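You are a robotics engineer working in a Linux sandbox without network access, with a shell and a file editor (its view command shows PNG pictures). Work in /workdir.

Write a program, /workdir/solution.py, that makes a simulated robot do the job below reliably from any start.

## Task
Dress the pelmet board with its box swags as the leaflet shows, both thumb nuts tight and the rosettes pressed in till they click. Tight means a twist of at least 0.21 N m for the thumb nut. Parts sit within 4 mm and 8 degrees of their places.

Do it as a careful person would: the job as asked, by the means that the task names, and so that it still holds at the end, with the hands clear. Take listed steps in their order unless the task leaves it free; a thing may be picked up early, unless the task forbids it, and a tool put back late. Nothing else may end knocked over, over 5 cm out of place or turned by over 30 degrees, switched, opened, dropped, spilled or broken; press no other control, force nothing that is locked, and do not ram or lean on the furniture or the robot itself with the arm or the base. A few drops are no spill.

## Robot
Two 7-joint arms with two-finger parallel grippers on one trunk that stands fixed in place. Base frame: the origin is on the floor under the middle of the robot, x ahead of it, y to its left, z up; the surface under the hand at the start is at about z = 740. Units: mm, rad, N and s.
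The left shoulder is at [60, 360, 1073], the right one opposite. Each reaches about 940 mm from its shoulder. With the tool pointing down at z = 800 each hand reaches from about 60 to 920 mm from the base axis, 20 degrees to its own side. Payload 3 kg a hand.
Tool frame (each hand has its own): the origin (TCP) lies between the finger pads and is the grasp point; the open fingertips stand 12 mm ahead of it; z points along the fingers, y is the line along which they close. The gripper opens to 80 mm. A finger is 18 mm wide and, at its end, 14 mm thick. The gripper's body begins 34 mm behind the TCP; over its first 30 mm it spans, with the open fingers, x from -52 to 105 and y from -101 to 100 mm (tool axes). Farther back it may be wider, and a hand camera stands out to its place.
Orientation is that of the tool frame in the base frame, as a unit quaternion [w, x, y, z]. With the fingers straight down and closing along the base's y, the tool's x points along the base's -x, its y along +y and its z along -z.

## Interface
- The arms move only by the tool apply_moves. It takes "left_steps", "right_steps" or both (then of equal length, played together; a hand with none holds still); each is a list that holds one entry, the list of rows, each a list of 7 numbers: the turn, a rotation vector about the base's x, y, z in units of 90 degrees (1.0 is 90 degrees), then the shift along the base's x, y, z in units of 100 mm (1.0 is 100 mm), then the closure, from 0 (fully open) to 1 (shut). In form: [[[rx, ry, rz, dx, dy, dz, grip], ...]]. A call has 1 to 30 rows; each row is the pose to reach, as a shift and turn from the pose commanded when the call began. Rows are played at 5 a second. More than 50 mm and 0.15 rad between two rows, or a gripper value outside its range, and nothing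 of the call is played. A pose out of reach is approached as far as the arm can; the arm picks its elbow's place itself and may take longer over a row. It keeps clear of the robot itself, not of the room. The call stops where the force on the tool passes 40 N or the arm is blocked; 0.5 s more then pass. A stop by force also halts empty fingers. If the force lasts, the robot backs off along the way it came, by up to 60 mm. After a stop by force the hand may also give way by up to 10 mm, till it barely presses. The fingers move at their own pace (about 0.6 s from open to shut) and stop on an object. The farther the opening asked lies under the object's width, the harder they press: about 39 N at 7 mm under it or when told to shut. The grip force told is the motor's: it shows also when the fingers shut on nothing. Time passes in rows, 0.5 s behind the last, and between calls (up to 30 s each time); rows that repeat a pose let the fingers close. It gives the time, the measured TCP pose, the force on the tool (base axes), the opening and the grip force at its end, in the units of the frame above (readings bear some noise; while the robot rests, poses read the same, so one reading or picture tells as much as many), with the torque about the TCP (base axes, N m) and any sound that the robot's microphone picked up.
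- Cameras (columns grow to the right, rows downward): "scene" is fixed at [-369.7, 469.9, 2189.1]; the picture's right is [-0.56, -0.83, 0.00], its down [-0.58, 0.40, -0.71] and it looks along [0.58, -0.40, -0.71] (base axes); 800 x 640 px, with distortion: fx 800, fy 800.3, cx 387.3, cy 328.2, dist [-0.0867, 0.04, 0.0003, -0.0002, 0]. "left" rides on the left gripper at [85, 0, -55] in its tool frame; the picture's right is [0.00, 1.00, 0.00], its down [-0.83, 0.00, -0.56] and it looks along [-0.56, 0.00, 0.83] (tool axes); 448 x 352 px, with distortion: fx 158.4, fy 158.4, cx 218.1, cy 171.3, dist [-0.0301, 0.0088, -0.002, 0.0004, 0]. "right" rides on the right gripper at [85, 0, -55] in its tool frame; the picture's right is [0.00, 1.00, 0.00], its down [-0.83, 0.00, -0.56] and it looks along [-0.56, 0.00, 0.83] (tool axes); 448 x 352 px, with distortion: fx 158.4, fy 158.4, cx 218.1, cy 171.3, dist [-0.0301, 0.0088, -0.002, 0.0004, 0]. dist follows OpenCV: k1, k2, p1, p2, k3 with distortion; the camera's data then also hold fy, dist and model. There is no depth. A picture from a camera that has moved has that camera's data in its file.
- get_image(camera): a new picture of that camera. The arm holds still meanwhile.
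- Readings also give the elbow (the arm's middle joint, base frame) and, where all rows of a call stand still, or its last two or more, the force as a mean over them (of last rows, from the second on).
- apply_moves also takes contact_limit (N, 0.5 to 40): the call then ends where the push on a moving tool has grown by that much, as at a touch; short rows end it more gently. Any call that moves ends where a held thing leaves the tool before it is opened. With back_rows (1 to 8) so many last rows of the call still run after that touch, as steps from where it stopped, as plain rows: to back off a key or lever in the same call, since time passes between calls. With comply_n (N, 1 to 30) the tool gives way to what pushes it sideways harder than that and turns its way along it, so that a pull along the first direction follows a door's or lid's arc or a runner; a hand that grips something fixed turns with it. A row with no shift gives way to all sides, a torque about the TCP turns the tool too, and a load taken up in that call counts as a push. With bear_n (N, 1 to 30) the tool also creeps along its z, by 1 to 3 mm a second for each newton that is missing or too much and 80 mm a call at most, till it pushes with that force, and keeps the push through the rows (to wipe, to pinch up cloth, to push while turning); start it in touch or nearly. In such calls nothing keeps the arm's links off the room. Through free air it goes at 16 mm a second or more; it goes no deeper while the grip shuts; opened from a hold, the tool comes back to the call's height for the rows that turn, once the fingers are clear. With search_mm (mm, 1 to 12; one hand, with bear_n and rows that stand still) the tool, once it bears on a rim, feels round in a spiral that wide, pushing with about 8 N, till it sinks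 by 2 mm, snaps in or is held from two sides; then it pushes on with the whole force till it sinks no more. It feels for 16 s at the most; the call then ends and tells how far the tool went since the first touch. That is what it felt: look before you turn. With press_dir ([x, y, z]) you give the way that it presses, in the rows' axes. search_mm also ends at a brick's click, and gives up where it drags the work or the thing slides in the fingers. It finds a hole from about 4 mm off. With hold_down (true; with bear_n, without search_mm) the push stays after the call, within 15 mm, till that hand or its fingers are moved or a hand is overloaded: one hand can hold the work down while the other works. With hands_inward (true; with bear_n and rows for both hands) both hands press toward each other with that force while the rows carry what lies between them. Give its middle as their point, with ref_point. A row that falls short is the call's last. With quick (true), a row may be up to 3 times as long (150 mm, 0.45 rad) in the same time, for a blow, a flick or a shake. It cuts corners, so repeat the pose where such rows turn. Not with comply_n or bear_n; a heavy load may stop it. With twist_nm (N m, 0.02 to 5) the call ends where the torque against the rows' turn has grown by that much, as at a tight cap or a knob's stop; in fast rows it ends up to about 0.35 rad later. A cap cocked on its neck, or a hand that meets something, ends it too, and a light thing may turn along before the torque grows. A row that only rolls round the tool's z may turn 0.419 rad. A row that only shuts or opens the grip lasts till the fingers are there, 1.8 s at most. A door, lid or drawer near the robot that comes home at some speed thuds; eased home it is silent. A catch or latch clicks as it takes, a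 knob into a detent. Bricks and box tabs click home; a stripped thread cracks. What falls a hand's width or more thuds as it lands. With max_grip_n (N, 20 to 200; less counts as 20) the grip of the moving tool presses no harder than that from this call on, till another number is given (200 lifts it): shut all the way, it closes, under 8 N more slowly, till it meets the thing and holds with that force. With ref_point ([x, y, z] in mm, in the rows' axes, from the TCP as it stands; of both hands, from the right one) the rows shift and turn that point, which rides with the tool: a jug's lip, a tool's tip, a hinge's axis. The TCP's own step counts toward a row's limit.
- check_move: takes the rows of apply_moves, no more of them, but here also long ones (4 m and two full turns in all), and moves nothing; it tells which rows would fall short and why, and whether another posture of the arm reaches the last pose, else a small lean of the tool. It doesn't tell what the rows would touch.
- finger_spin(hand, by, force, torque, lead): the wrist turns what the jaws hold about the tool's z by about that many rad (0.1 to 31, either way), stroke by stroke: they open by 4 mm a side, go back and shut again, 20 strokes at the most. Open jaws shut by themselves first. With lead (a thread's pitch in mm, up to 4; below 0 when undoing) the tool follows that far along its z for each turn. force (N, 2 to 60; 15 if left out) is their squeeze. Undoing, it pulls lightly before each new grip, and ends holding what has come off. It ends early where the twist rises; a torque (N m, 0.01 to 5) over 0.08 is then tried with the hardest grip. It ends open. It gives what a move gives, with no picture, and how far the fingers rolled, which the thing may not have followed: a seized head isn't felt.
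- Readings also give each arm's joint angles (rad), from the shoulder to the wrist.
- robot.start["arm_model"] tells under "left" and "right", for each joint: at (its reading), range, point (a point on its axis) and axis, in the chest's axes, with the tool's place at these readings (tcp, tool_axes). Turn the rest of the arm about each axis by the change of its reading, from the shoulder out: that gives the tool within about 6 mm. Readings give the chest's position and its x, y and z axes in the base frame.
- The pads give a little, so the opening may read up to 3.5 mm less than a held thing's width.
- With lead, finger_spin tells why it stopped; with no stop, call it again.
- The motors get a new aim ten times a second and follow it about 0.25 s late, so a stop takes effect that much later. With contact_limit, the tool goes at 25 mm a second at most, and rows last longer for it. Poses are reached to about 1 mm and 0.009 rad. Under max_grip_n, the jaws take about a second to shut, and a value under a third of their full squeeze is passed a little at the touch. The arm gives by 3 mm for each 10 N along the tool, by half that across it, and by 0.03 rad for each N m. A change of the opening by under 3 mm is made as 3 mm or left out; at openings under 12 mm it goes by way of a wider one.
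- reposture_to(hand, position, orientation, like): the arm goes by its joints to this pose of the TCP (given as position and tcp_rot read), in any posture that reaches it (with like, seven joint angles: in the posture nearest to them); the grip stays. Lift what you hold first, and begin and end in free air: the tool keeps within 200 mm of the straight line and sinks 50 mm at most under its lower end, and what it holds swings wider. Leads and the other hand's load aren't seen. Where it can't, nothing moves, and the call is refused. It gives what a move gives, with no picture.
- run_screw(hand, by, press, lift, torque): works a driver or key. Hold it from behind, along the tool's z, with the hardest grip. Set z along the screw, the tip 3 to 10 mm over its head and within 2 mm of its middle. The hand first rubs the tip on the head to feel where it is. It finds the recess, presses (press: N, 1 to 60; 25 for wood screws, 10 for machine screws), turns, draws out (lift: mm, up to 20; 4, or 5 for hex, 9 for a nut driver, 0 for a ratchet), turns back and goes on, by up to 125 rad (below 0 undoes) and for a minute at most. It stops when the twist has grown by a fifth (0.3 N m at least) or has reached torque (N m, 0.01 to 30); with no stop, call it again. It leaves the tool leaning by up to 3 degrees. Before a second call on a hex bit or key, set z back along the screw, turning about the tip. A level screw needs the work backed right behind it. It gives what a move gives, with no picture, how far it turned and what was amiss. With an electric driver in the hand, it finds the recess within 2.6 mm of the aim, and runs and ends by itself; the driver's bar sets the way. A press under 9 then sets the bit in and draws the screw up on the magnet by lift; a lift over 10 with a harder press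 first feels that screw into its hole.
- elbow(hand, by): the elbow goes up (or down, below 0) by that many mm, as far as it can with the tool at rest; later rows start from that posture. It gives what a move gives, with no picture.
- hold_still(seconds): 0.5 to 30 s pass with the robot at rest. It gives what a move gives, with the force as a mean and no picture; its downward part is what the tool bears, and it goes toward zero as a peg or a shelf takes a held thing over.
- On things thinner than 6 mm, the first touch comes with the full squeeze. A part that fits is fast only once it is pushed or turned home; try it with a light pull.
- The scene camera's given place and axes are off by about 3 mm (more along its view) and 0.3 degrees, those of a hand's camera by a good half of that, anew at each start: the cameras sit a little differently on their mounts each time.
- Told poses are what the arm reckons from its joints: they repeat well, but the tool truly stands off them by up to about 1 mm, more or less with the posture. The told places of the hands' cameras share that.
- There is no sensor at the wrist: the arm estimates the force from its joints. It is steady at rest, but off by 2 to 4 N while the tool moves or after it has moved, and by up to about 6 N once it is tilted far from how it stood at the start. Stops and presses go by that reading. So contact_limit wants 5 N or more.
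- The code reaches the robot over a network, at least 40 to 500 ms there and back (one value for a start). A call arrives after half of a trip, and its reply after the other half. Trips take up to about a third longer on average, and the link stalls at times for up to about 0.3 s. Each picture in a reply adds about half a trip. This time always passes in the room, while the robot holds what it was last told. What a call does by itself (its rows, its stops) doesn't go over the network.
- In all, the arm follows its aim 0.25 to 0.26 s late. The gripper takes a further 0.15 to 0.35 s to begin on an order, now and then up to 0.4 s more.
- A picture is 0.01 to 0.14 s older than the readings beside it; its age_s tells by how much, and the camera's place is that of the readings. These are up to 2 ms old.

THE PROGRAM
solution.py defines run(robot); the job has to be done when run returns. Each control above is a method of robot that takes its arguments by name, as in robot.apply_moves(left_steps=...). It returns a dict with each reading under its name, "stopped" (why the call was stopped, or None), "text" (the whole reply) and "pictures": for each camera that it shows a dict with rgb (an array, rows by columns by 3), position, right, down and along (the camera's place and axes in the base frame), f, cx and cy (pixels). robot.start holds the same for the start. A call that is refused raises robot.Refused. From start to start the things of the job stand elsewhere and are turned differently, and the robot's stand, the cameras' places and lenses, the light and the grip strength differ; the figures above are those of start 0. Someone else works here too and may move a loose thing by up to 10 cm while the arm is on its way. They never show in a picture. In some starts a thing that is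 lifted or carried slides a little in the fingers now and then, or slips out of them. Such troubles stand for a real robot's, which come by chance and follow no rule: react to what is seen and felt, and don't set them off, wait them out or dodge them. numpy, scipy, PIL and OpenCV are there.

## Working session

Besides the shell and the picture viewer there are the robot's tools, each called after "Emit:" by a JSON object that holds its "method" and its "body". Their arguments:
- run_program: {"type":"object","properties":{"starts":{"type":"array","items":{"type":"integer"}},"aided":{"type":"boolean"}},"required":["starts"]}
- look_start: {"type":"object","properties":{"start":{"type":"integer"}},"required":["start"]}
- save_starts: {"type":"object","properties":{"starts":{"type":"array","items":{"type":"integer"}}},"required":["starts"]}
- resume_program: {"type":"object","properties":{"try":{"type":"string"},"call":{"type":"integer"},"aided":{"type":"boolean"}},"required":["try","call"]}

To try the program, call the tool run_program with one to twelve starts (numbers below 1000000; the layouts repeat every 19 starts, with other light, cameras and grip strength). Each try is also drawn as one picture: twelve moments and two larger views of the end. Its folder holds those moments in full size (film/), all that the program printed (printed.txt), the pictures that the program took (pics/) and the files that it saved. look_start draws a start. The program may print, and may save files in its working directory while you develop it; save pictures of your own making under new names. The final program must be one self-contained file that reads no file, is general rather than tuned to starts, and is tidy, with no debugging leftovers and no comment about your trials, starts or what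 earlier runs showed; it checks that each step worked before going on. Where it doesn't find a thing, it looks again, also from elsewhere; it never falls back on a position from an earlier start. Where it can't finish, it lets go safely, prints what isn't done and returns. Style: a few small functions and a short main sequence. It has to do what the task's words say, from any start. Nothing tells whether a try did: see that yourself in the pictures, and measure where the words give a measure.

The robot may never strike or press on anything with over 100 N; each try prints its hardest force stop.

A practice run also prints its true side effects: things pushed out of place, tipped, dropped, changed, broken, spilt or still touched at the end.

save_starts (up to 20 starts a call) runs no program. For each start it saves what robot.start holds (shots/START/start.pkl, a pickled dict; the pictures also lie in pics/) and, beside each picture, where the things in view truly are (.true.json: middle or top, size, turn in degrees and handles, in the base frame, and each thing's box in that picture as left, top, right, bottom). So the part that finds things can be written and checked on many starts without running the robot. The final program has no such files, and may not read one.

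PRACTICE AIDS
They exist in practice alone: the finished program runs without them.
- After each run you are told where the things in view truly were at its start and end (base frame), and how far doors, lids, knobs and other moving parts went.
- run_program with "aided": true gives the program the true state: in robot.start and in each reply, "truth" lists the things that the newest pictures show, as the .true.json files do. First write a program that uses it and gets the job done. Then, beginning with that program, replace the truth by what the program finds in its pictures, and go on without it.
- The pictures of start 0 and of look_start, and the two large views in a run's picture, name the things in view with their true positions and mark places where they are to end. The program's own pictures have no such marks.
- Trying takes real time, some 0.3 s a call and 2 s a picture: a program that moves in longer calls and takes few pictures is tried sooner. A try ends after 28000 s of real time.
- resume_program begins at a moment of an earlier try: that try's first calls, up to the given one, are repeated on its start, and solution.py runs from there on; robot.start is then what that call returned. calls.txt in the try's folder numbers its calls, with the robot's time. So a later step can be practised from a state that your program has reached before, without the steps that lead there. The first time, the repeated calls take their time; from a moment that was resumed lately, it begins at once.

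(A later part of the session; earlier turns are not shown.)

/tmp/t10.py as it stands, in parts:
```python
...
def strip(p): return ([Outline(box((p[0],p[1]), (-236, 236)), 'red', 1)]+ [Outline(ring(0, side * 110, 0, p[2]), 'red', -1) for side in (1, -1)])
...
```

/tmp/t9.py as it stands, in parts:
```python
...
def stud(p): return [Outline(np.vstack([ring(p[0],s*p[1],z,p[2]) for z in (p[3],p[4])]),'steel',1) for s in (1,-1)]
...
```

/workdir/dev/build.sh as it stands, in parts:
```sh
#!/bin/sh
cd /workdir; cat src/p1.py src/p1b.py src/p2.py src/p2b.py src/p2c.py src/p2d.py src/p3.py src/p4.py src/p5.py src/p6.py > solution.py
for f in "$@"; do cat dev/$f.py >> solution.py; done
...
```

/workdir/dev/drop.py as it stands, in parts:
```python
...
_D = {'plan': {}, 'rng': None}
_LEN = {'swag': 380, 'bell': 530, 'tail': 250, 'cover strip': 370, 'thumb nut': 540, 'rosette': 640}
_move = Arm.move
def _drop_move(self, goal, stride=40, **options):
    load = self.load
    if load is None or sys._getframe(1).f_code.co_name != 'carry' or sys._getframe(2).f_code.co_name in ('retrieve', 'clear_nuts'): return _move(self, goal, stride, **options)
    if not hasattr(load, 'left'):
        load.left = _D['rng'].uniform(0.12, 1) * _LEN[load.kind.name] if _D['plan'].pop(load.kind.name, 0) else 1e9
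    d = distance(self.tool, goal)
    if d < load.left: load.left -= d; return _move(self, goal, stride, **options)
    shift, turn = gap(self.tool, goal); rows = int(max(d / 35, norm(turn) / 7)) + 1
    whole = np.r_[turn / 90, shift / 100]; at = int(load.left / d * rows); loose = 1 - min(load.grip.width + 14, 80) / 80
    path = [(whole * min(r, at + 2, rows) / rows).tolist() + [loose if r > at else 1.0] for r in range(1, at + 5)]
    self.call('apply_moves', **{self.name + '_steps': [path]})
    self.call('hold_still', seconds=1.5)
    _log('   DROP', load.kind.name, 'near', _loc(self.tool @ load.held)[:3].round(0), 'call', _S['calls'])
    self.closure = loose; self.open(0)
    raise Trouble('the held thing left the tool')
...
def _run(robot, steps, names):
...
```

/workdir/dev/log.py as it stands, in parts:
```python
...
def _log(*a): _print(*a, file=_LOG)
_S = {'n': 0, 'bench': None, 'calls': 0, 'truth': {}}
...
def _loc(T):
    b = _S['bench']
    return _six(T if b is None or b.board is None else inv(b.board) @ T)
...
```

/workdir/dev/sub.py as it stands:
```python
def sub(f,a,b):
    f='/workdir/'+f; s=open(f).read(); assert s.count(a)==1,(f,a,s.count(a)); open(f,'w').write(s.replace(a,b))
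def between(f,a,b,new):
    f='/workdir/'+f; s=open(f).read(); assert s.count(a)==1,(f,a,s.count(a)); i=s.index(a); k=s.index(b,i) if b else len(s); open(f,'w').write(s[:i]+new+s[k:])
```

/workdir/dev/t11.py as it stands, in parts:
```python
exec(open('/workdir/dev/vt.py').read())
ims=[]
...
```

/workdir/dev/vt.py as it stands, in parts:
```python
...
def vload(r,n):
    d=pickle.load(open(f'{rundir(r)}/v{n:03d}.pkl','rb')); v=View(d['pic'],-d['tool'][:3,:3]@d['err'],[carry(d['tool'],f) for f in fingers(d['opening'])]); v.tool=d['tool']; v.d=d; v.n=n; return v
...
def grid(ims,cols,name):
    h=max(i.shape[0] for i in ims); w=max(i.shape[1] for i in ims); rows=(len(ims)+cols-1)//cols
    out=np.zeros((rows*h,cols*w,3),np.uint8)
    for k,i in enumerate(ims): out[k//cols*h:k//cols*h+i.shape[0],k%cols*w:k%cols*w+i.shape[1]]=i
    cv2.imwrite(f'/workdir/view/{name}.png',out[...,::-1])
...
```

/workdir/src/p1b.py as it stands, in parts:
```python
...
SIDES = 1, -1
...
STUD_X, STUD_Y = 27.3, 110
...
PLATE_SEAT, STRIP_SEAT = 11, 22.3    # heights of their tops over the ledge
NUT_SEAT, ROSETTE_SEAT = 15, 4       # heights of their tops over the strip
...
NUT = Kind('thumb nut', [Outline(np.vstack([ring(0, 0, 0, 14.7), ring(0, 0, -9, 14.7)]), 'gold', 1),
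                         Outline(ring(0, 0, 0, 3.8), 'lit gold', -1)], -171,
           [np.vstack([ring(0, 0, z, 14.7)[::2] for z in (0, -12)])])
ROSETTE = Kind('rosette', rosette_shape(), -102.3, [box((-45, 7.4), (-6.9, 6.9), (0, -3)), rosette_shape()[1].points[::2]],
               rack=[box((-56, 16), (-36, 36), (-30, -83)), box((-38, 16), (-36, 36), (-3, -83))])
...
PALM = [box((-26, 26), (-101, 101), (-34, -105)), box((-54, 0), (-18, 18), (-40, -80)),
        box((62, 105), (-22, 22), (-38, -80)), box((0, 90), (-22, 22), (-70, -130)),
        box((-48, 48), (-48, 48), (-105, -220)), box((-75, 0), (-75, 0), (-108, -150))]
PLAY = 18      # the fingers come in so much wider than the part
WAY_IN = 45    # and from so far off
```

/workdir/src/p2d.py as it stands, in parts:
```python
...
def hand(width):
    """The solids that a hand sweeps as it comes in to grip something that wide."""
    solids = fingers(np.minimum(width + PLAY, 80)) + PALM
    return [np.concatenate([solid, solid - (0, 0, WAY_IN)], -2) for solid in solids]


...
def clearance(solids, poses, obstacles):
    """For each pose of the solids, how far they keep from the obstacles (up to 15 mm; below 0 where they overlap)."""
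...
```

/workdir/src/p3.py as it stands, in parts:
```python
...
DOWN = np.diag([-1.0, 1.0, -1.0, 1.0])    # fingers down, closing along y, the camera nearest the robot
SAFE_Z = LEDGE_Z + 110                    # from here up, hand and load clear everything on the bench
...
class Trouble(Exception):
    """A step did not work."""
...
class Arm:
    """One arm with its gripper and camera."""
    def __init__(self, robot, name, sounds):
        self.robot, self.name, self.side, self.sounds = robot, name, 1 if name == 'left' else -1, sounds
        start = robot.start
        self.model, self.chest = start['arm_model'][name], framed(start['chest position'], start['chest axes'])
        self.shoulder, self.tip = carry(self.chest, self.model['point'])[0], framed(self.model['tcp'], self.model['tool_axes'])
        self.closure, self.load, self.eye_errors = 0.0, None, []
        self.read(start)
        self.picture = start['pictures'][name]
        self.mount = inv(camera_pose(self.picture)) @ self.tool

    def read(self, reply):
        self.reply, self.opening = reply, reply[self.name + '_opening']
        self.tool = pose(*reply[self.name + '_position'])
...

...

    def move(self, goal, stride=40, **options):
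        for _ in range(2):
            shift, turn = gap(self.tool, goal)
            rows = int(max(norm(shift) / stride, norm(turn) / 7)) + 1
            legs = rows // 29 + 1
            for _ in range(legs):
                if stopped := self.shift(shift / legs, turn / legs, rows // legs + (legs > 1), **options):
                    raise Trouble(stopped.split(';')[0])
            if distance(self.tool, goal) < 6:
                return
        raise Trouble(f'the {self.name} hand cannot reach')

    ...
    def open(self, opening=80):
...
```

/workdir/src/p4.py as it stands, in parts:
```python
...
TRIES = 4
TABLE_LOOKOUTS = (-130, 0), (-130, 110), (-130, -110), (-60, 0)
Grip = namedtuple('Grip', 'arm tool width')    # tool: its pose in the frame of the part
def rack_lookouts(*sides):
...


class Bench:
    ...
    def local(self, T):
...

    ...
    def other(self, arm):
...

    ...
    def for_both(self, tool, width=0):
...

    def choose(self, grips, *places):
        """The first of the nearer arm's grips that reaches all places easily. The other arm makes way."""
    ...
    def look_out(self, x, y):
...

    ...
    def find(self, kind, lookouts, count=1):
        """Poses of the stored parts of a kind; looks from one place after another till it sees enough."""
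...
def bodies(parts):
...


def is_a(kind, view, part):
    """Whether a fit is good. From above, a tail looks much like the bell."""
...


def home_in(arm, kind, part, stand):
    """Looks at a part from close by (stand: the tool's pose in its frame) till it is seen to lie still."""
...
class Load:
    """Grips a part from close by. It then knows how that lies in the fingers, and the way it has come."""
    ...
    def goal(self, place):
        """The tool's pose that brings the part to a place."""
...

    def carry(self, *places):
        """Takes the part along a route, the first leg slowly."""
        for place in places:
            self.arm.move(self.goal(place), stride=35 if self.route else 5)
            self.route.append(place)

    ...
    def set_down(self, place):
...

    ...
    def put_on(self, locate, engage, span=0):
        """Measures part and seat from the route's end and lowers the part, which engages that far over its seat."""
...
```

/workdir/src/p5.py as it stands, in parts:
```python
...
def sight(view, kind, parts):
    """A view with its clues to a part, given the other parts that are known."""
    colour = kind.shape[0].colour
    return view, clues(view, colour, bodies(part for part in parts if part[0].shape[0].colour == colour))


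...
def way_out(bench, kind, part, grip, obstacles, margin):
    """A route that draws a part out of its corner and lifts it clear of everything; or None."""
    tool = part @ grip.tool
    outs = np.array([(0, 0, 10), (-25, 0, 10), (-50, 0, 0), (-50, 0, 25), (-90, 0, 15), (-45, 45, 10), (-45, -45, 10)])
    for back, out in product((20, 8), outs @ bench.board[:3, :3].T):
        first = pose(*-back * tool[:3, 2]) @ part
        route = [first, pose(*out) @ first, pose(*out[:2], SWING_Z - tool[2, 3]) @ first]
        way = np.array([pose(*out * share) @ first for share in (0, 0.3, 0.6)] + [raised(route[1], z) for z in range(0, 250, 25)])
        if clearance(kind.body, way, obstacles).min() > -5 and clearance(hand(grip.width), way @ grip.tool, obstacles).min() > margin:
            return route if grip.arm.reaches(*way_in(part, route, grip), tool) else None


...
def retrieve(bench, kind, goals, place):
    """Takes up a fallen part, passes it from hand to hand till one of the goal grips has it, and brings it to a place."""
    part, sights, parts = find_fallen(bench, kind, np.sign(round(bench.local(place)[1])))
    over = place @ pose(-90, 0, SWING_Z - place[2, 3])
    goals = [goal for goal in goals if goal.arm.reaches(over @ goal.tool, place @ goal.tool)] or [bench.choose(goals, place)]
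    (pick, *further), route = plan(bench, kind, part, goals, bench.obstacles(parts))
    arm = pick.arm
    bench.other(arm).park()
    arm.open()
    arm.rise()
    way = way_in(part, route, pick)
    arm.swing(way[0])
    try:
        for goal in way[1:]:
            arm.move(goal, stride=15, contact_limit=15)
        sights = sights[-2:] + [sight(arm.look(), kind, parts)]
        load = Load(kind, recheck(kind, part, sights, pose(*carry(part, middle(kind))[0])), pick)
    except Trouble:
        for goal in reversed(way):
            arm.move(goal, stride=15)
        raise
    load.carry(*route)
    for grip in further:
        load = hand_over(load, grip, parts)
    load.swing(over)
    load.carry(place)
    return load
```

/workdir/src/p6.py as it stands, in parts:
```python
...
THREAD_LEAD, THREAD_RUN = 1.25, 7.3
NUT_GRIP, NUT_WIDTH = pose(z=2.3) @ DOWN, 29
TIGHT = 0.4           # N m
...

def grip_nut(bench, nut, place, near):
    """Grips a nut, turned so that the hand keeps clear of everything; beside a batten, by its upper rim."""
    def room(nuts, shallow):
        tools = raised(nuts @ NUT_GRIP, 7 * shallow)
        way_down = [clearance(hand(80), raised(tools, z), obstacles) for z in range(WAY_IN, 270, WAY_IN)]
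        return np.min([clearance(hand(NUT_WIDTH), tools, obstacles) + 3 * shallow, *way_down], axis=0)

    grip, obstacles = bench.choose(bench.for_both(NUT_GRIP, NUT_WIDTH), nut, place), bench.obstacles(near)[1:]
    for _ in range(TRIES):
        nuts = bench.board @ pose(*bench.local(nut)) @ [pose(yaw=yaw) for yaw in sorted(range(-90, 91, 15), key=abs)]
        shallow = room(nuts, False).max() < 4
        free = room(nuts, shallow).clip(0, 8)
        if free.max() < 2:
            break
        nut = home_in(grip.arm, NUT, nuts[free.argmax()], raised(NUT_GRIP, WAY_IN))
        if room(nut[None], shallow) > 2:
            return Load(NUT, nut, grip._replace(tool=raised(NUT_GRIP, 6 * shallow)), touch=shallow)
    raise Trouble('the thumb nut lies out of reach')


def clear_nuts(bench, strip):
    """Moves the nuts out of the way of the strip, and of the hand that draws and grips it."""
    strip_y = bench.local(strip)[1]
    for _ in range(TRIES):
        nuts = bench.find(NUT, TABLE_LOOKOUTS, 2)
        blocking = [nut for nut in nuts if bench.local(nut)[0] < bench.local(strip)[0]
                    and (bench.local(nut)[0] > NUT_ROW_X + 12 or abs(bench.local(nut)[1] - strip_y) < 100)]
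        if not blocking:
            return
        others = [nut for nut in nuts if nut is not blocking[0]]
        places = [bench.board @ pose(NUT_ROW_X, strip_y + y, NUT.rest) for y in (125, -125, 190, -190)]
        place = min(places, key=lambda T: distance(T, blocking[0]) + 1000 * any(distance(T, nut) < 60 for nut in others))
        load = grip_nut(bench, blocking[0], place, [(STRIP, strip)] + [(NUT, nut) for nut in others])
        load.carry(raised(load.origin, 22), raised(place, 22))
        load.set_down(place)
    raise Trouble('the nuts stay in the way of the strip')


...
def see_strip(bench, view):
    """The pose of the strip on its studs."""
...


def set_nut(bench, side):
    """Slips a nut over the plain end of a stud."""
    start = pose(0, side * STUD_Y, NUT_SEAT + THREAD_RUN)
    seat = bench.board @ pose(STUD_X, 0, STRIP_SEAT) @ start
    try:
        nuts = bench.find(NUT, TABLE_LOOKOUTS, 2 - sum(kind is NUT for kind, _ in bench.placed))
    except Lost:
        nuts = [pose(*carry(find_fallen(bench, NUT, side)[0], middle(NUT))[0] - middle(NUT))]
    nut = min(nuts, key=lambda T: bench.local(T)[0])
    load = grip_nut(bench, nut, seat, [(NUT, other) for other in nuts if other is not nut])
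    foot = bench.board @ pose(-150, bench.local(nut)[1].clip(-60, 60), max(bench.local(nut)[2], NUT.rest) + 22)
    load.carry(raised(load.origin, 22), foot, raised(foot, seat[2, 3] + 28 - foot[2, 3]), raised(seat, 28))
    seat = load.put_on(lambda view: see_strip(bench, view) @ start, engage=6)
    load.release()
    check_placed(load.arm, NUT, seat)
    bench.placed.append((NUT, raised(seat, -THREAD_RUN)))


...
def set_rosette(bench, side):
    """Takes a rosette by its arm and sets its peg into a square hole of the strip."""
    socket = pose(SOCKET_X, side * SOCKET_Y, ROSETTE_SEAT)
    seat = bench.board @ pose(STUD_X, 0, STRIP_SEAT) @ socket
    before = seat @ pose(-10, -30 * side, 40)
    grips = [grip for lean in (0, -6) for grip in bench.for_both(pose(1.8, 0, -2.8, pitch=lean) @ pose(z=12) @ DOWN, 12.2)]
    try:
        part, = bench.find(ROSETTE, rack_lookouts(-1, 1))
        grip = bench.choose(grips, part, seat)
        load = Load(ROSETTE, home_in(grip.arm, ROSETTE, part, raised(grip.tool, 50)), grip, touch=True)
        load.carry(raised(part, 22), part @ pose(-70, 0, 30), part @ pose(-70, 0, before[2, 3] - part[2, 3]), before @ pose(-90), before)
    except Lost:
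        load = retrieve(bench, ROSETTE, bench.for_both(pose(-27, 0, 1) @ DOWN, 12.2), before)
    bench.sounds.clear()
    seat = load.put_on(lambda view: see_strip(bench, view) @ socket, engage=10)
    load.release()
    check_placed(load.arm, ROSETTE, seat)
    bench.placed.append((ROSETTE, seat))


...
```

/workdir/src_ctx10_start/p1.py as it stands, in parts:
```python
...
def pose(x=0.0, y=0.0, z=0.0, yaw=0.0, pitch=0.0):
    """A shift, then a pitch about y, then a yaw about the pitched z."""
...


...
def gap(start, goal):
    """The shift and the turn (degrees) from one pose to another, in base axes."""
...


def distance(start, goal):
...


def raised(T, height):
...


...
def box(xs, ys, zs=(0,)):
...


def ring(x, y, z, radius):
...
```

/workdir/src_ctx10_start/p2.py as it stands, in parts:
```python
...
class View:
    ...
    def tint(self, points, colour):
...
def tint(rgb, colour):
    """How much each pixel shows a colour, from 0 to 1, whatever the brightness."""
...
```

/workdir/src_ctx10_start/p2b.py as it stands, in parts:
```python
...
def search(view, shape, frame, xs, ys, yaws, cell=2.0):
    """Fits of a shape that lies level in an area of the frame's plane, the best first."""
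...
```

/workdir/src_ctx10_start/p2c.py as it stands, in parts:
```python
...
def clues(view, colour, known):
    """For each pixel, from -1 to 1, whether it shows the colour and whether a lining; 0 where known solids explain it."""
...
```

View /workdir/view/a.png

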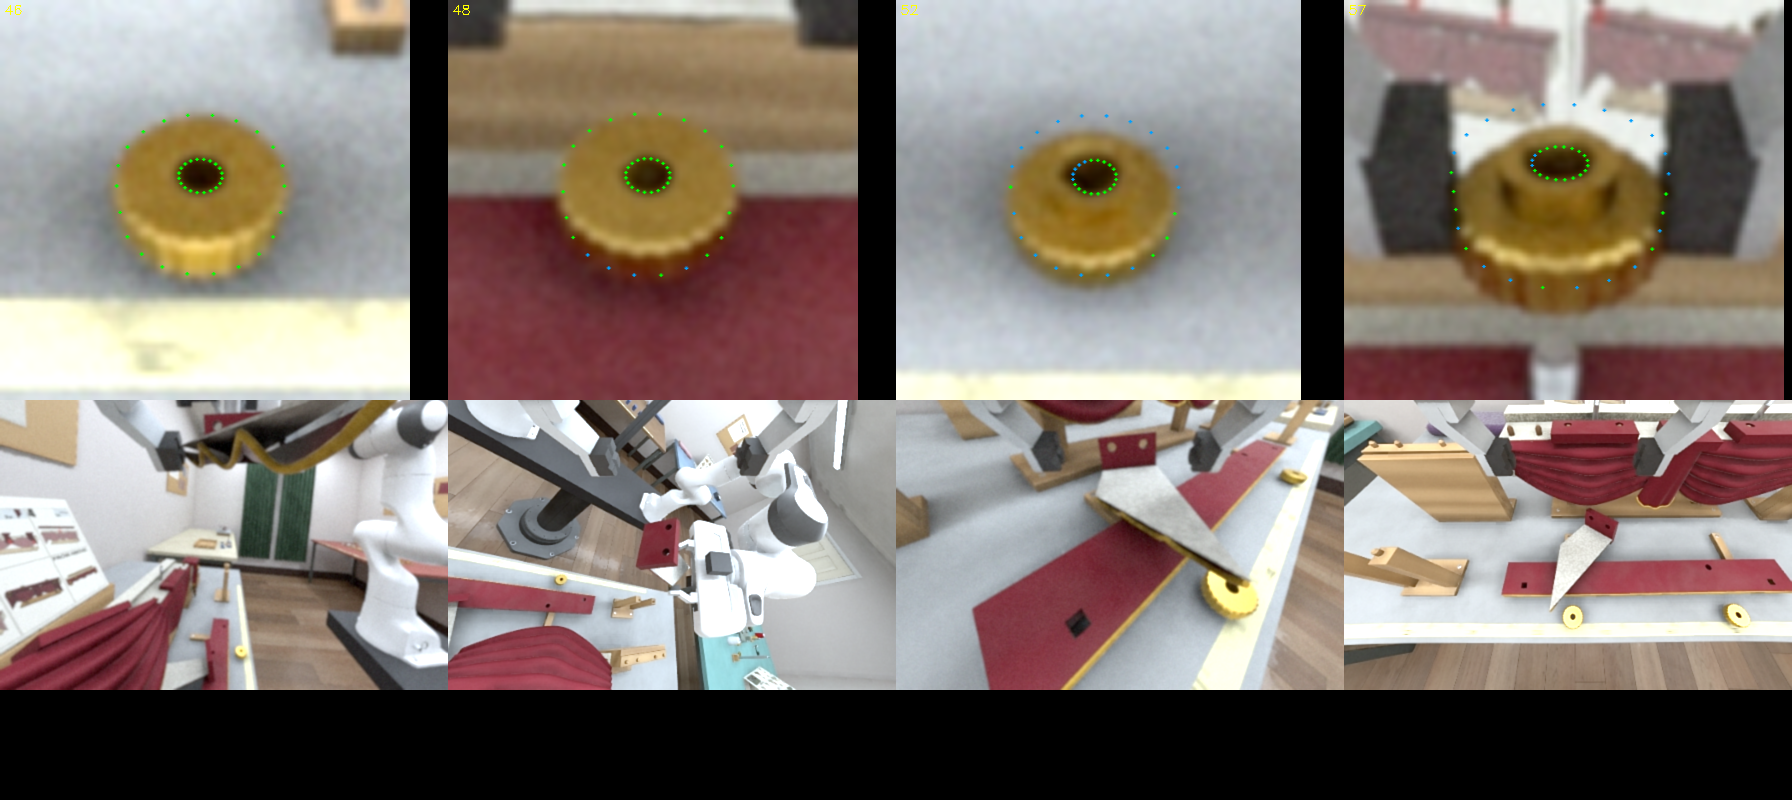

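```bash
cd /workdir && python3 - <<'E'
exec(open('dev/sub.py').read())
sub('src/p1b.py',"box((-75, 0), (-75, 0), (-108, -150))]","np.vstack([ring(-41, -41, z, 32)[::2] for z in (-108, -150)])]")
sub('src/p3.py',"self.closure, self.load, self.eye_errors = 0.0, None, []","self.closure, self.load, self.wary, self.eye_errors = 0.0, None, False, []")
sub('src/p3.py','''    def move(self, goal, stride=40, **options):
''','''    def move(self, goal, stride=40, **options):
        """Goes straight to a pose. Once it has run into something, it always feels its way."""
        if self.wary:
            options.setdefault('contact_limit', 20)
''')
sub('src/p3.py','''(legs > 1), **options):
''','''(legs > 1), **options):
                    self.wary |= 'passed its limit' in stopped
''')
sub('src/p4.py','''    def carry(self, *places):''','''    def carry(self, *places, **options):''')
sub('src/p4.py','''stride=35 if self.route else 5)''','''stride=35 if self.route else 5, **options)''')
sub('src/p5.py','''    load.carry(*route)
''','''    load.carry(*route, contact_limit=20)
''')
between('src/p5.py',"        way = np.array([pose(*out * share)","            return route if",'''        way = np.array([pose(*out * share) @ first for share in (0, 0.3, 0.6)] + [raised(route[1], z) for z in range(0, 250, 20)])
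        room = clearance(kind.body, way, obstacles)
        if room.min() > -5 and room[4:].min() > 10 and clearance(hand(grip.width), way @ grip.tool, obstacles).min() > margin:
''')
sub('src/p5.py',"(-90, 0, 15), (-45, 45, 10), (-45, -45, 10)]","(-90, 0, 15), (-45, 45, 10), (-45, -45, 10), (-130, 0, 15)]")
sub('src/p6.py',"load.carry(raised(part, 22), part @ pose(-70, 0, 30), part @ pose(-70, 0, before[2, 3] - part[2, 3]), before @ pose(-90), before)",
 "load.carry(raised(part, 22), raised(part, 80), part @ pose(-70, 0, 90), before @ pose(-90), before)")
between('src/p6.py',"def grip_nut(bench, nut, place, near):","def clear_nuts",'''def grip_nut(bench, nut, place, near):
    """Grips a nut with the hand turned clear of everything; in a corner leaning, beside a batten by the upper rim."""
    def room(nuts, tool, shallow):
        way_down = [clearance(hand(80), raised(nuts @ tool @ pose(z=-WAY_IN), z), obstacles) for z in range(0, 240, 40)]
        return np.min([clearance(hand(NUT_WIDTH), nuts @ tool, obstacles) + 2 * shallow, *way_down], axis=0)

    arm, obstacles = bench.choose(bench.for_both(NUT_GRIP), nut, place).arm, bench.obstacles(near)[1:]
    for shallow, lean in product((False, True), (0, 12, 24)):
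        tool = pose(z=6 * shallow + lean / 15 - 4.7, pitch=-lean) @ pose(z=7) @ DOWN
        nuts = bench.board @ pose(*bench.local(nut)) @ [pose(yaw=yaw) for yaw in sorted(range(-90, 91, 10), key=abs)]
        free = room(nuts, tool, shallow).clip(0, 8)
        if free.max() > 3:
            nut = home_in(arm, NUT, nuts[free.argmax()], tool @ pose(z=-WAY_IN))
            if room(nut[None], tool, shallow) > 1.5:
                return Load(NUT, nut, Grip(arm, tool, NUT_WIDTH), touch=shallow)
    raise Trouble('the thumb nut lies out of reach')


''')
between('src/p6.py',"def set_nut(bench, side):","    seat = load.put_on(lambda view: see_strip(bench, view) @ start",'''def loose_nuts(bench):
    """The nuts on the table, or else on top of the strip."""
    fixed = [T for kind, T in bench.placed if kind is NUT]
    with suppress(Lost):
        return bench.find(NUT, [*TABLE_LOOKOUTS, *rack_lookouts(1, -1)], 2 - len(fixed))
    for side in SIDES:
        view = bench.look_out(-20, side * STUD_Y)
        fits = search(view, NUT.shape, raised(bench.board, STRIP_SEAT + NUT_SEAT), (-30, 60), (-240, 240), [0])
        if nuts := [nut.pose for nut in fits if is_a(NUT, view, nut) and all(distance(nut.pose, T) > 20 for T in fixed)]:
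            return nuts
    raise Trouble('no thumb nut is to be seen')


def take_nut(bench, place):
    """Brings a nut to a place over the board, by way of the bare table. There it mends an awkward grip."""
    for _ in range(TRIES):
        nut, *others = sorted(loose_nuts(bench), key=lambda T: bench.local(T)[0])
        load = grip_nut(bench, nut, place, [(NUT, other) for other in others])
        _, y, z = bench.local(nut)
        bare = bench.board @ pose(-150, y.clip(-60, 60), z)
        route = [raised(bare, 22), raised(bare, place[2, 3] - bare[2, 3])] if z < 0 else []
        load.carry(load.origin @ load.grip.tool @ pose(z=-22 if abs(y) < 200 else -220) @ inv(load.grip.tool))
        if np.allclose(load.grip.tool, NUT_GRIP) or not route:
            load.carry(*route, place)
            return load
        load.carry(route[0])
        load.set_down(bare)
    raise Trouble('the thumb nut cannot be gripped squarely')


def set_nut(bench, side):
    """Slips a nut over the plain end of a stud."""
    start = pose(0, side * STUD_Y, NUT_SEAT + THREAD_RUN)
    load = take_nut(bench, bench.board @ pose(STUD_X, 0, STRIP_SEAT + 28) @ start)
''')
E
grep -n "take_nut" -A16 src/p6.py | sed -n 1,22p >/dev/null
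```

```text
(no output)
```

```bash
cd /workdir && python3 - <<'E'
exec(open('dev/sub.py').read())
between('src/p6.py',"        _, y, z = bench.local(nut)\n        bare","    raise Trouble('the thumb nut cannot be gripped squarely')",'''        _, y, z = bench.local(nut)
        first = load.origin @ load.grip.tool @ pose(z=-WAY_IN) @ inv(load.grip.tool)
        foot = bench.board @ pose(-150, y.clip(-60, 60), z + 30) if z < 0 and abs(y) < 200 else first
        load.carry(first, foot)
        if foot is first or np.allclose(load.grip.tool, NUT_GRIP):
            load.carry(raised(foot, place[2, 3] - foot[2, 3]), place)
            return load
        load.set_down(raised(foot, -30))
''')
sub('src/p5.py','''    colour = kind.shape[0].colour
    return view, clues(view, colour, bodies(part for part in parts if part[0].shape[0].colour == colour))''','''    alike = [(other, T) for other, T in parts if (other in (NUT, ROSETTE)) == (kind is ROSETTE)]
    return view, clues(view, kind.shape[0].colour, bodies(alike))''')
sub('src/p5.py',"(other in (NUT, ROSETTE)) == (kind is ROSETTE)","(other.shape[0].colour == 'red') == (kind.shape[0].colour == 'red')")
sub('dev/drop.py',"'thumb nut': 540, 'rosette': 640}","'thumb nut': 520, 'rosette': 520}")
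sub('dev/drop.py',"""        load.left = _D['rng'].uniform(0.12, 1) * _LEN[load.kind.name] if""","""        load.left = _D['rng'].uniform(*_D.get('range', (0.12, 1))) * _LEN[load.kind.name] if""")
# clearance audit of every move in the log build
s=open('dev/log.py').read()
s+='''
_move0 = Arm.move
def _audit(self, goal, stride=40, **options):
    b = _S['bench']
    if b.board is not None and min(goal[2, 3], self.tool[2, 3]) < SAFE_Z + 20 and stride > 5 and 'contact_limit' not in options:
        sh, tu = gap(self.tool, goal); n = int(norm(sh) / 12) + 2; Ts = np.tile(self.tool, (n, 1, 1))
        for k, a in enumerate(np.linspace(0, 1, n)): Ts[k, :3, 3] += a * sh; Ts[k, :3, :3] = Rotation.from_rotvec(a * tu, degrees=True).as_matrix() @ self.tool[:3, :3]
        c = clearance(PALM, Ts, b.obstacles())
        if c.min() < 6: _log(f"   TIGHT c{_S['calls']} {sys._getframe(1).f_code.co_name}/{sys._getframe(2).f_code.co_name} {c.min():.0f} at", _loc(Ts[c.argmin()])[:3].round(0))
    return _move0(self, goal, stride, **options)
Arm.move = _audit
'''
open('dev/log.py','w').write(s)
E
cat > dev/x26.py <<'E'

def run(robot): _D['range'] = 0.4, 1; _run(robot, (0, 1, 2, 3, 4, 5, 6, 7, 8, 9, 10, 12, 13, 14, 15), ('thumb nut', 'rosette'))
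E
dev/build.sh log drop x26
```

```text
1519 solution.py
```

Emit:
{"method": "run_program", "body": {"starts": [1,3,6,12,15,17], "aided": true}}

```text
start 1: the program ran to its end; ended at 1047 s after 453 calls; force stops 1, the hardest at 60 N; side effects: none; picture: runs/054_start1/film.png
truly, at the start (base frame, mm): sample swag middle [587.0, 235.0, 815.0], turned -90.0 degrees; sample swag middle [587.0, -535.0, 815.0], turned -90.0 degrees; pleated tail middle [733.0, 160.0, 832.0], turned -90.0 degrees; pleated tail middle [733.0, -460.0, 832.0], turned -90.0 degrees; fabric bell middle [732.0, 260.0, 858.0], turned -90.0 degrees; cover strip middle [665.0, -131.0, 756.0], turned -95.0 degrees; thumb nut middle [560.0, -51.0, 747.0], turned -120.0 degrees; gold rosette middle [760.0, -554.0, 814.0], turned -90.0 degrees; thumb nut middle [583.0, -154.0, 747.0], turned -87.0 degrees; gold rosette middle [760.0, -626.0, 814.0], turned -90.0 degrees
truly, at the end (base frame, mm): 
c260 the held thing left the tool; 5 more tries
c329 the thumb nut is no longer as it was gripped; 5 more tries
c345 the thumb nut is not where it was; 4 more tries
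c352 the thumb nut is not where it was; 3 more tries
c359 the thumb nut is not where it was; 2 more tries
c366 the thumb nut is not where it was; 1 more tries
c373 the thumb nut is not where it was; 0 more tries
GAVE UP 10 the thumb nut is not where it was
c389 the held thing left the tool; 5 more tries
ALL DONE

start 3: the program ran to its end; ended at 1177 s after 480 calls; force stops 0; side effects: none; picture: runs/054_start3/film.png
truly, at the start (base frame, mm): sample swag middle [587.0, 235.0, 815.0], turned -90.0 degrees; sample swag middle [587.0, -535.0, 815.0], turned -90.0 degrees; pleated tail middle [733.0, 160.0, 832.0], turned -90.0 degrees; pleated tail middle [733.0, -460.0, 832.0], turned -90.0 degrees; fabric bell middle [732.0, 260.0, 858.0], turned -90.0 degrees; cover strip middle [657.0, -127.0, 756.0], turned -90.0 degrees; thumb nut middle [576.0, -159.0, 747.0], turned -100.0 degrees; gold rosette middle [760.0, -554.0, 814.0], turned -90.0 degrees; thumb nut middle [569.0, -102.0, 747.0], turned -119.0 degrees; gold rosette middle [760.0, -626.0, 814.0], turned -90.0 degrees
truly, at the end (base frame, mm): sample swag middle [726.0, -37.0, 870.0], turned -90.0 degrees; sample swag middle [726.0, -265.0, 870.0], turned -90.0 degrees; pleated tail middle [723.0, 52.0, 851.0], turned -90.0 degrees; pleated tail middle [722.0, -352.0, 852.0], turned -90.0 degrees; fabric bell middle [721.0, -150.0, 877.0], turned -90.0 degrees; cover strip middle [752.0, -151.0, 943.0], turned -90.0 degrees; thumb nut middle [764.0, -260.0, 956.0], turned -126.0 degrees; gold rosette middle [690.0, -469.0, 754.0], turned -106.0 degrees; thumb nut middle [764.0, -40.0, 964.0], turned -158.0 degrees; gold rosette middle [716.0, 51.0, 943.0],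 turned -90.0 degrees
c30 the thumb nut is not where it was; 5 more tries
c241 the held thing left the tool; 5 more tries
c301 the held thing left the tool; 5 more tries
c341 the held thing left the tool; 5 more tries
c416 the rosette lies out of reach; 5 more tries
c462 the fingers missed the rosette; 4 more tries
GAVE UP 14 enough
ALL DONE

start 6: the program ran to its end; ended at 1839 s after 570 calls; force stops 2, the hardest at 48 N; side effects: none; picture: runs/054_start6/film.png
truly, at the start (base frame, mm): sample swag middle [587.0, 235.0, 815.0], turned -90.0 degrees; sample swag middle [587.0, -535.0, 815.0], turned -90.0 degrees; pleated tail middle [733.0, 160.0, 832.0], turned -90.0 degrees; pleated tail middle [733.0, -460.0, 832.0], turned -90.0 degrees; fabric bell middle [732.0, 260.0, 858.0], turned -90.0 degrees; cover strip middle [679.0, -151.0, 756.0], turned -88.0 degrees; thumb nut middle [558.0, -123.0, 747.0], turned -122.0 degrees; gold rosette middle [760.0, -554.0, 814.0], turned -90.0 degrees; thumb nut middle [561.0, -233.0, 747.0], turned -81.0 degrees; gold rosette middle [760.0, -626.0, 814.0], turned -90.0 degrees
truly, at the end (base frame, mm): sample swag middle [727.0, -36.0, 870.0], turned -90.0 degrees; sample swag middle [727.0, -265.0, 870.0], turned -90.0 degrees; pleated tail middle [722.0, 52.0, 851.0], turned -90.0 degrees; pleated tail middle [723.0, -351.0, 851.0], turned -93.0 degrees; fabric bell middle [722.0, -150.0, 878.0], turned -90.0 degrees; cover strip middle [751.0, -150.0, 943.0], turned -90.0 degrees; thumb nut middle [764.0, -40.0, 964.0], turned -117.0 degrees; gold rosette middle [652.0, -333.0, 754.0], turned -72.0 degrees; gold rosette middle [715.0, 52.0, 943.0], turned -90.0 degrees
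c239 the held thing left the tool; 5 more tries
c289 the held thing left the tool; 5 more tries
c330 the held thing left the tool; 5 more tries
c352 stopped in row 7 (right hand): the force on the tool passed its limit at 48 N (the readings are from after the stop); 4 more tries
c374 stopped in row 6 (right hand): the force on the tool changed by as much as was asked; 3 more tries
c396 stopped in row 6 (right hand): the force on the tool changed by as much as was asked; 2 more tries
c455 the held thing left the tool; 5 more tries
c505 the fingers missed the rosette; 4 more tries
c552 the fingers missed the rosette; 3 more tries
GAVE UP 14 enough
ALL DONE

start 12: the program ran to its end; ended at 1707 s after 570 calls; force stops 1, the hardest at 69 N; side effects: none; picture: runs/054_start12/film.png
truly, at the start (base frame, mm): sample swag middle [587.0, 235.0, 815.0], turned -90.0 degrees; sample swag middle [587.0, -535.0, 815.0], turned -90.0 degrees; pleated tail middle [733.0, 160.0, 832.0], turned -90.0 degrees; pleated tail middle [733.0, -460.0, 832.0], turned -90.0 degrees; fabric bell middle [732.0, 260.0, 858.0], turned -90.0 degrees; cover strip middle [676.0, -141.0, 756.0], turned -94.0 degrees; thumb nut middle [555.0, -13.0, 747.0], turned -107.0 degrees; gold rosette middle [760.0, -554.0, 814.0], turned -90.0 degrees; thumb nut middle [550.0, -263.0, 747.0], turned -116.0 degrees; gold rosette middle [760.0, -626.0, 814.0], turned -90.0 degrees
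truly, at the end (base frame, mm): 
c233 the held thing left the tool; 5 more tries
c277 the thumb nut is not where it was; 5 more tries
c284 the thumb nut is not where it was; 4 more tries
c291 the thumb nut is not where it was; 3 more tries
c306 the thumb nut is no longer as it was gripped; 2 more tries
c322 the thumb nut is not where it was; 1 more tries
c329 the thumb nut is not where it was; 0 more tries
GAVE UP 10 the thumb nut is not where it was
c345 the held thing left the tool; 5 more tries
c361 stopped in row 7 (right hand): the force on the tool passed its limit at 69 N (the readings are from after the stop); 4 more tries
c383 stopped in row 6 (right hand): the force on the tool changed by as much as was asked; 3 more tries
c405 stopped in row 6 (right hand): the force on the tool changed by as much as was asked; 2 more tries
c427 stopped in row 6 (right hand): the force on the tool changed by as much as was asked; 1 more tries
c449 stopped in row 5 (right hand): the force on the tool changed by as much as was asked; 0 more tries
GAVE UP 12 stopped in row 5 (right hand): the force on the tool changed by as much as was asked
c473 the held thing left the tool; 5 more tries
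c515 the rosette lies out of reach; 4 more tries
c553 the rosette lies out of reach; 3 more tries
GAVE UP 14 enough
ALL DONE

start 15: the program ran to its end; ended at 1776 s after 444 calls; force stops 3, the hardest at 54 N; side effects: none; picture: runs/054_start15/film.png
truly, at the start (base frame, mm): sample swag middle [581.0, -249.0, 815.0], turned -135.0 degrees; sample swag middle [37.0, -793.0, 815.0], turned -135.0 degrees; pleated tail middle [632.0, -405.0, 832.0], turned -135.0 degrees; pleated tail middle [193.0, -844.0, 832.0], turned -135.0 degrees; fabric bell middle [701.0, -334.0, 858.0], turned -135.0 degrees; cover strip middle [365.0, -569.0, 756.0], turned -137.0 degrees; thumb nut middle [324.0, -480.0, 747.0], turned -151.0 degrees; gold rosette middle [146.0, -930.0, 814.0], turned -135.0 degrees; thumb nut middle [244.0, -556.0, 747.0], turned -119.0 degrees; gold rosette middle [95.0, -980.0, 814.0], turned -135.0 degrees
truly, at the end (base frame, mm): sample swag middle [488.0, -540.0, 870.0], turned -135.0 degrees; sample swag middle [326.0, -701.0, 870.0], turned -135.0 degrees; pleated tail middle [548.0, -475.0, 851.0], turned -135.0 degrees; fabric bell middle [404.0, -617.0, 878.0], turned -135.0 degrees; cover strip middle [425.0, -638.0, 943.0], turned -135.0 degrees; thumb nut middle [512.0, -569.0, 964.0], turned -158.0 degrees; gold rosette middle [154.0, -823.0, 757.0], turned 61.0 degrees; thumb nut middle [356.0, -724.0, 956.0], turned -125.0 degrees; gold rosette middle [543.0, -469.0, 943.0], turned -135.0 degrees
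c235 the held thing left the tool; 5 more tries
c319 the held thing left the tool; 5 more tries
c335 stopped in row 8 (right hand): the force on the tool passed its limit at 40 N (the readings are from after the stop); 4 more tries
c400 the rosette lies out of reach; 5 more tries
c432 the rosette lies out of reach; 4 more tries
GAVE UP 14 enough
ALL DONE

start 17: the program ran to its end; ended at 1405 s after 538 calls; force stops 2, the hardest at 48 N; side effects: none; picture: runs/054_start17/film.png
truly, at the start (base frame, mm): sample swag middle [587.0, 235.0, 815.0], turned -90.0 degrees; sample swag middle [587.0, -535.0, 815.0], turned -90.0 degrees; pleated tail middle [733.0, 160.0, 832.0], turned -90.0 degrees; pleated tail middle [733.0, -460.0, 832.0], turned -90.0 degrees; fabric bell middle [732.0, 260.0, 858.0], turned -90.0 degrees; cover strip middle [646.0, -141.0, 756.0], turned -86.0 degrees; thumb nut middle [543.0, -99.0, 747.0], turned -86.0 degrees; gold rosette middle [760.0, -554.0, 814.0], turned -90.0 degrees; thumb nut middle [548.0, -214.0, 747.0], turned -82.0 degrees; gold rosette middle [760.0, -626.0, 814.0], turned -90.0 degrees
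truly, at the end (base frame, mm): sample swag middle [727.0, -36.0, 870.0], turned -90.0 degrees; sample swag middle [727.0, -265.0, 870.0], turned -90.0 degrees; pleated tail middle [723.0, 52.0, 851.0], turned -90.0 degrees; pleated tail middle [723.0, -352.0, 852.0], turned -91.0 degrees; fabric bell middle [722.0, -150.0, 878.0], turned -90.0 degrees; cover strip middle [752.0, -149.0, 943.0], turned -90.0 degrees; thumb nut middle [752.0, -46.0, 961.0], turned -87.0 degrees; gold rosette middle [561.0, -403.0, 757.0], turned -99.0 degrees; thumb nut middle [764.0, -260.0, 956.0], turned -78.0 degrees; gold rosette middle [716.0, 53.0, 943.0], turned -90.0 degrees
c213 the thumb nut is not where it was; 5 more tries
c227 the held thing left the tool; 4 more tries
c279 the held thing left the tool; 5 more tries
c313 no thumb nut is to be seen; 4 more tries
c333 the thumb nut is not where it was; 3 more tries
c355 the thumb nut is not where it was; 2 more tries
c387 no thumb nut is to be seen; 1 more tries
c398 the thumb nut lies out of reach; 0 more tries
GAVE UP 10 the thumb nut lies out of reach
c414 the held thing left the tool; 5 more tries
c487 the rosette lies out of reach; 5 more tries
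c521 the rosette lies out of reach; 4 more tries
GAVE UP 14 enough
ALL DONE
```

```bash
cd /workdir && cat > dev/f.sh <<'E'
#!/bin/sh
sed -E 's/ +/ /g; s/\.0([],])/\1/g; s/\[ /[/g; s/\. / /g; s/match v\[[0-9, ]*, ([0-9]+)\]/m v\1/; s/stopped in row//; s/the force on the tool (passed its limit|changed by as much as was asked)/FORCE/; s/\(the readings.*stop\)//' | cut -c1-${1:-170}
E
chmod +x dev/f.sh; cat runs/054_start*/log.txt | grep TIGHT | awk '{k=$3; c[k]++; if(!(k in m)||$4<m[k]){m[k]=$4; l[k]=$0}} END{for(k in c) print c[k], l[k]}' | dev/f.sh; for s in 1 3 6 12 15 17; do echo "--- $s"; awk '/== set_nut/{p=1} p' runs/054_start$s/log.txt | grep -E "DROP|PLAN|match.*(RE|, [0-9]+, [0-9]+, [0-9]+, [0-9]+, [0-9]+\])|passed its|TRUTH thumb.*180" | grep -v '!!' | dev/f.sh 190; done
```

```text
10 TIGHT c395 _drop_move/set_down -8 at [47 -403 -91.]
10 TIGHT c397 _drop_move/rise -8 at [44 -403 -61.]
10 TIGHT c407 _drop_move/put_back -8 at [51 -404 -70.]
21 TIGHT c424 _drop_move/carry -9 at [51 -404 -70.]
6 TIGHT c54 _drop_move/draw_forward 1 at [-108 18 -154.]
--- 1
 DROP thumb nut near [-61 -85 72.] call 259
 TRUTH thumb nut [652 -194 747 94 180.] tool [607.09 -150.63 1034.98]
 TRUTH thumb nut [587 -195 747 93 180.] tool [607 -150.09 1035.46]
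 TRUTH thumb nut [765 -40 991 94 180.] tool [764.63 -39.54 999.95]
 c387 t920 r carry/apply_ [-45.89 -249.08 19.53 -1.63 -5.85 -1.65] F [-2.3, -4.8, -1.2] o 8.0 row 7 (right hand): FORCE at 60 N  
 DROP rosette near [-46 -249 9.] call 388
--- 3
 DROP thumb nut near [-151 60 42.] call 240
 DROP thumb nut near [-3 102 73.] call 300
 DROP rosette near [-35 -303 2.] call 340
 c416 m v82 q 0.46 centre [-210 -192 -177.] up [-0.37 -0.33 0.87] TRUE [-46 -318 -172.] tilt 76 vs 30 12s
 c450 m v95 q 0.46 centre [-213 -190 -178.] up [-0.38 0.11 0.92] TRUE [-46 -318 -172.] tilt 76 vs 23 11s
 PLAN [('r', [-27, 0, 1], [0, 0, -1], 12)] down [-0.13 -0.38 -0.92] out [2 8 28.] 4s
 c454 m v96 RE centre [-213 -192 -178.] up [-0.36 0.12 0.92] TRUE [-46 -318 -172.] tilt 76 vs 22 moved [-2 -0 -1 1 -1 -0.]
--- 6
 DROP thumb nut near [-150 60 72.] call 238
 DROP thumb nut near [-150 59 73.] call 288
 c328 t810 r carry/apply_ [-43.36 -249.66 19.42 -1.84 -6.08 -1.79] F [1, -5.7, -0.8] o 7.8 row 7 (right hand): FORCE at 48 N  
 DROP rosette near [-44 -250 9.] call 329
 c352 t858 r move/apply_ [-42.07 -248.75 21.22 -1.61 -6.19 -2.14] F [-0.7, -7, -0.7] o 7.8 row 7 (right hand): FORCE at 48 N  
 DROP rosette near [-88 -202 56.] call 454
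 c493 m v86 q 0.48 centre [-210 -195 -177.] up [-0.35 -0.25 0.9 ] TRUE [-85 -182 -171.] tilt 66 vs 25 11s
 PLAN [('r', [-27, 0, 1], [0, 0, -1], 12)] down [0.26 -0.34 -0.9 ] out [-5 7 28.] 4s
 c497 m v87 RE centre [-211 -197 -177.] up [-0.34 -0.26 0.91] TRUE [-85 -182 -171.] tilt 66 vs 25 moved [-2 1 0 -1 -1 0.]
 c540 m v100 q 0.49 centre [-212 -213 -179.] up [-0.41 -0 0.91] TRUE [-85 -182 -171.] tilt 66 vs 24 11s
 PLAN [('r', [-27, 0, 1], [0, 0, -1], 12)] down [-0.01 -0.41 -0.91] out [0 8 28.] 5s
 c544 m v101 RE centre [-212 -212 -180.] up [-0.39 -0.01 0.92] TRUE [-85 -182 -171.] tilt 66 vs 23 moved [1 -1 1 -0 -1 -1.]
--- 12
 DROP thumb nut near [-151 60 73.] call 232
 DROP rosette near [-52 -204 21.] call 344
 c361 t836 r move/apply_ [-41.67 -250.35 19.14 -1.47 -6.31 -2 ] F [-2.8, -5.1, -0.2] o 7.7 row 7 (right hand): FORCE at 69 N  
 DROP rosette near [-78 -230 47.] call 472
 c515 m v90 q 0.73 centre [-85 -197 -154.] up [0.45 0.41 -0.79] 10s
 c553 m v103 q 0.73 centre [-86 -196 -151.] up [0.48 0.32 -0.82] 10s
--- 15
 DROP thumb nut near [-150 60 73.] call 234
 c317 t813 r carry/apply_ [-40.84 -252.53 18.99 -0.71 -0.67 0.48] F [-0.5, -0.3, -5.2] o 8.8 thud row 6 (right hand): FORCE at 40 N  
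 DROP rosette near [-42 -251 8.] call 318
 c321 t821 r open/apply_ [-42.56 -273.53 19.99 -2.33 -0.97 -1.27] F [-6.9, -6.6, -2.2] o 53.5 row 1 (right hand): FORCE at 54 N  
 c335 t850 r move/apply_ [-46.58 -249.64 24.59 0.04 -0.11 -0.39] F [-4.2, 0.7, -2.9] o 7.7 row 8 (right hand): FORCE at 40 N  
 c400 m v77 q 0.47 centre [-214 204 -177.] up [-0.36 -0.2 0.91] TRUE [-22 203 19.] tilt 0 vs 24 10s
 c432 m v90 q 0.49 centre [-210 212 -178.] up [-0.37 0.34 0.86] TRUE [-22 203 19.] tilt 0 vs 30 10s
--- 17
 DROP thumb nut near [-150 60 42.] call 226
 DROP thumb nut near [27 110 73.] call 278
 c412 t1096 r carry/apply_ [-42.21 -253.34 21 -1.74 -6.31 -2.33] F [1, 0, -1] o 9.6 thud row 7 (right hand): FORCE at 48 N  
 DROP rosette near [-43 -253 10.] call 413
 c416 t1104 r open/apply_ [-45.6 -284.85 22.81 -2.77 -6.43 -4.05] F [1.4, -1, -0.9] o 71.0 row 1 (right hand): FORCE at 47 N  
 c487 m v121 q 0.89 centre [-185 -253 -171.] up [-0.21 0.16 -0.96] TRUE [-176 -253 -168.] tilt 162 vs 164 10s
 c521 m v134 q 0.88 centre [-185 -252 -170.] up [-0.22 0.2 -0.96] TRUE [-176 -253 -168.] tilt 162 vs 163 10s
```

```bash
cd /workdir && python3 - <<'E'
exec(open('dev/sub.py').read())
sub('src/p6.py',"part @ pose(-70, 0, 90), before @ pose(-90), before)","part @ pose(-70, 0, before[2, 3] - part[2, 3]), before @ pose(-90), before)")
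exec(open('/workdir/dev/vt.py').read())
ims=[]
for r,n in (('054_start3',77),('054_start3',79),('054_start6',82),('054_start15',73),('054_start17',121)):
    v=vload(r,n)
    im=(np.clip(v.rgb/1.7,0,1)**0.8*255).astype(np.uint8)
    a,b=tint(v.rgb,'gilt'),tint(v.rgb,'gold')
    row=[im]+[np.repeat((np.minimum(2*m,1)*255).astype(np.uint8)[...,None],3,2) for m in (a,b,a*b)]
    ims+=[i[:290][::-1,::-1] for i in row]
grid(ims,4,'a')
E
cat dev/t9.py; cat dev/pt.py
```

```text
from pt import *
import re,glob
def redo(r,last):
    M=[m for m in pickle.load(open(rundir(r)+'/matches.pkl','rb')) if m[0][-1]==last][0]
    ns,name,body,_,T,T0,cl,parts,fronts=M; kind=kind_of(name,body); V=[vload(r,n) for n in ns]; B=V[0].d['board']
    parts=[(kind_of(n,b),P) for n,b,P in parts]
    b=Bench(FakeRobot(START)); b.board=B; b.racks=[carry(P,s) for k,P in racked(B).values() for s in k.rack]
    spots = carry(B, box(range(-240, 120, 10), range(-620, 620, 10), np.arange(TABLE_Z, 50, 10)))
    S=[sight(v,kind,parts) for v in V]; t=time.time(); T,q=match(S,kind,guesses(S,kind,spots),b.obstacles(parts))
    tr=[l for l in open(rundir(r)+'/log.txt') if f'{last}] q' in l][0]
    print(r,last,name,'q %.2f %s tilt %.0f %.0fs'%(q,carry(inv(B)@T,middle(kind))[0].round(0),np.degrees(np.arccos(T[2,2])),time.time()-t),re.search(r'TRUE.*? vs',tr).group(0),flush=True)
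START=plans_of('047_start1')[0][0].arms[0].robot.start
for a in sys.argv[1:]:
    r,l=a.split(':'); redo(r,int(l))
import sys,time,os; sys.path.insert(0,'/workdir/dev')
from ft import *
exec(''.join(open(f'/workdir/src/{n}.py').read() for n in ('p3','p4','p5','p6')))
class FakeRobot:
    def __init__(s,start): s.start=start
def kind_of(name,body):
    for k in (SWAG,BELL,TAILS[1],TAILS[-1],STRIP,NUT,ROSETTE):
        if k.name==name and k.body[0].shape==body[0].shape and np.allclose(k.body[0],body[0],atol=8): return k
def plans_of(r):
    out=[]
    for name,body,part,goals,obstacles,board,start in pickle.load(open(rundir(r)+'/plans.pkl','rb')):
        b=Bench(FakeRobot(start)); b.board=board; arms={a.name:a for a in b.arms}
        out.append((b,kind_of(name,body),part,[Grip(arms[n],t,w) for n,t,w in goals],obstacles))
    return out
def wire(solids,board,cols,name='a',span=(-260,120,-250,250),sc=1.6):
    ims=[]
    x0,x1,y0,y1=span
    for proj,size in ((lambda p:np.c_[y1-p[:,1],x1-p[:,0]],(y1-y0,x1-x0)),(lambda p:np.c_[p[:,0]-x0,180-p[:,2]],(x1-x0,380))):
        im=np.full((int(size[1]*sc),int(size[0]*sc),3),255,np.uint8)
        for ss,c in zip(solids,cols):
            for s in ss:
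                h=cv2.convexHull(np.int32(16*sc*proj(carry(inv(board),s)))); cv2.polylines(im,[h],True,c,1,cv2.LINE_AA,4)
        ims.append(im)
    return ims
```

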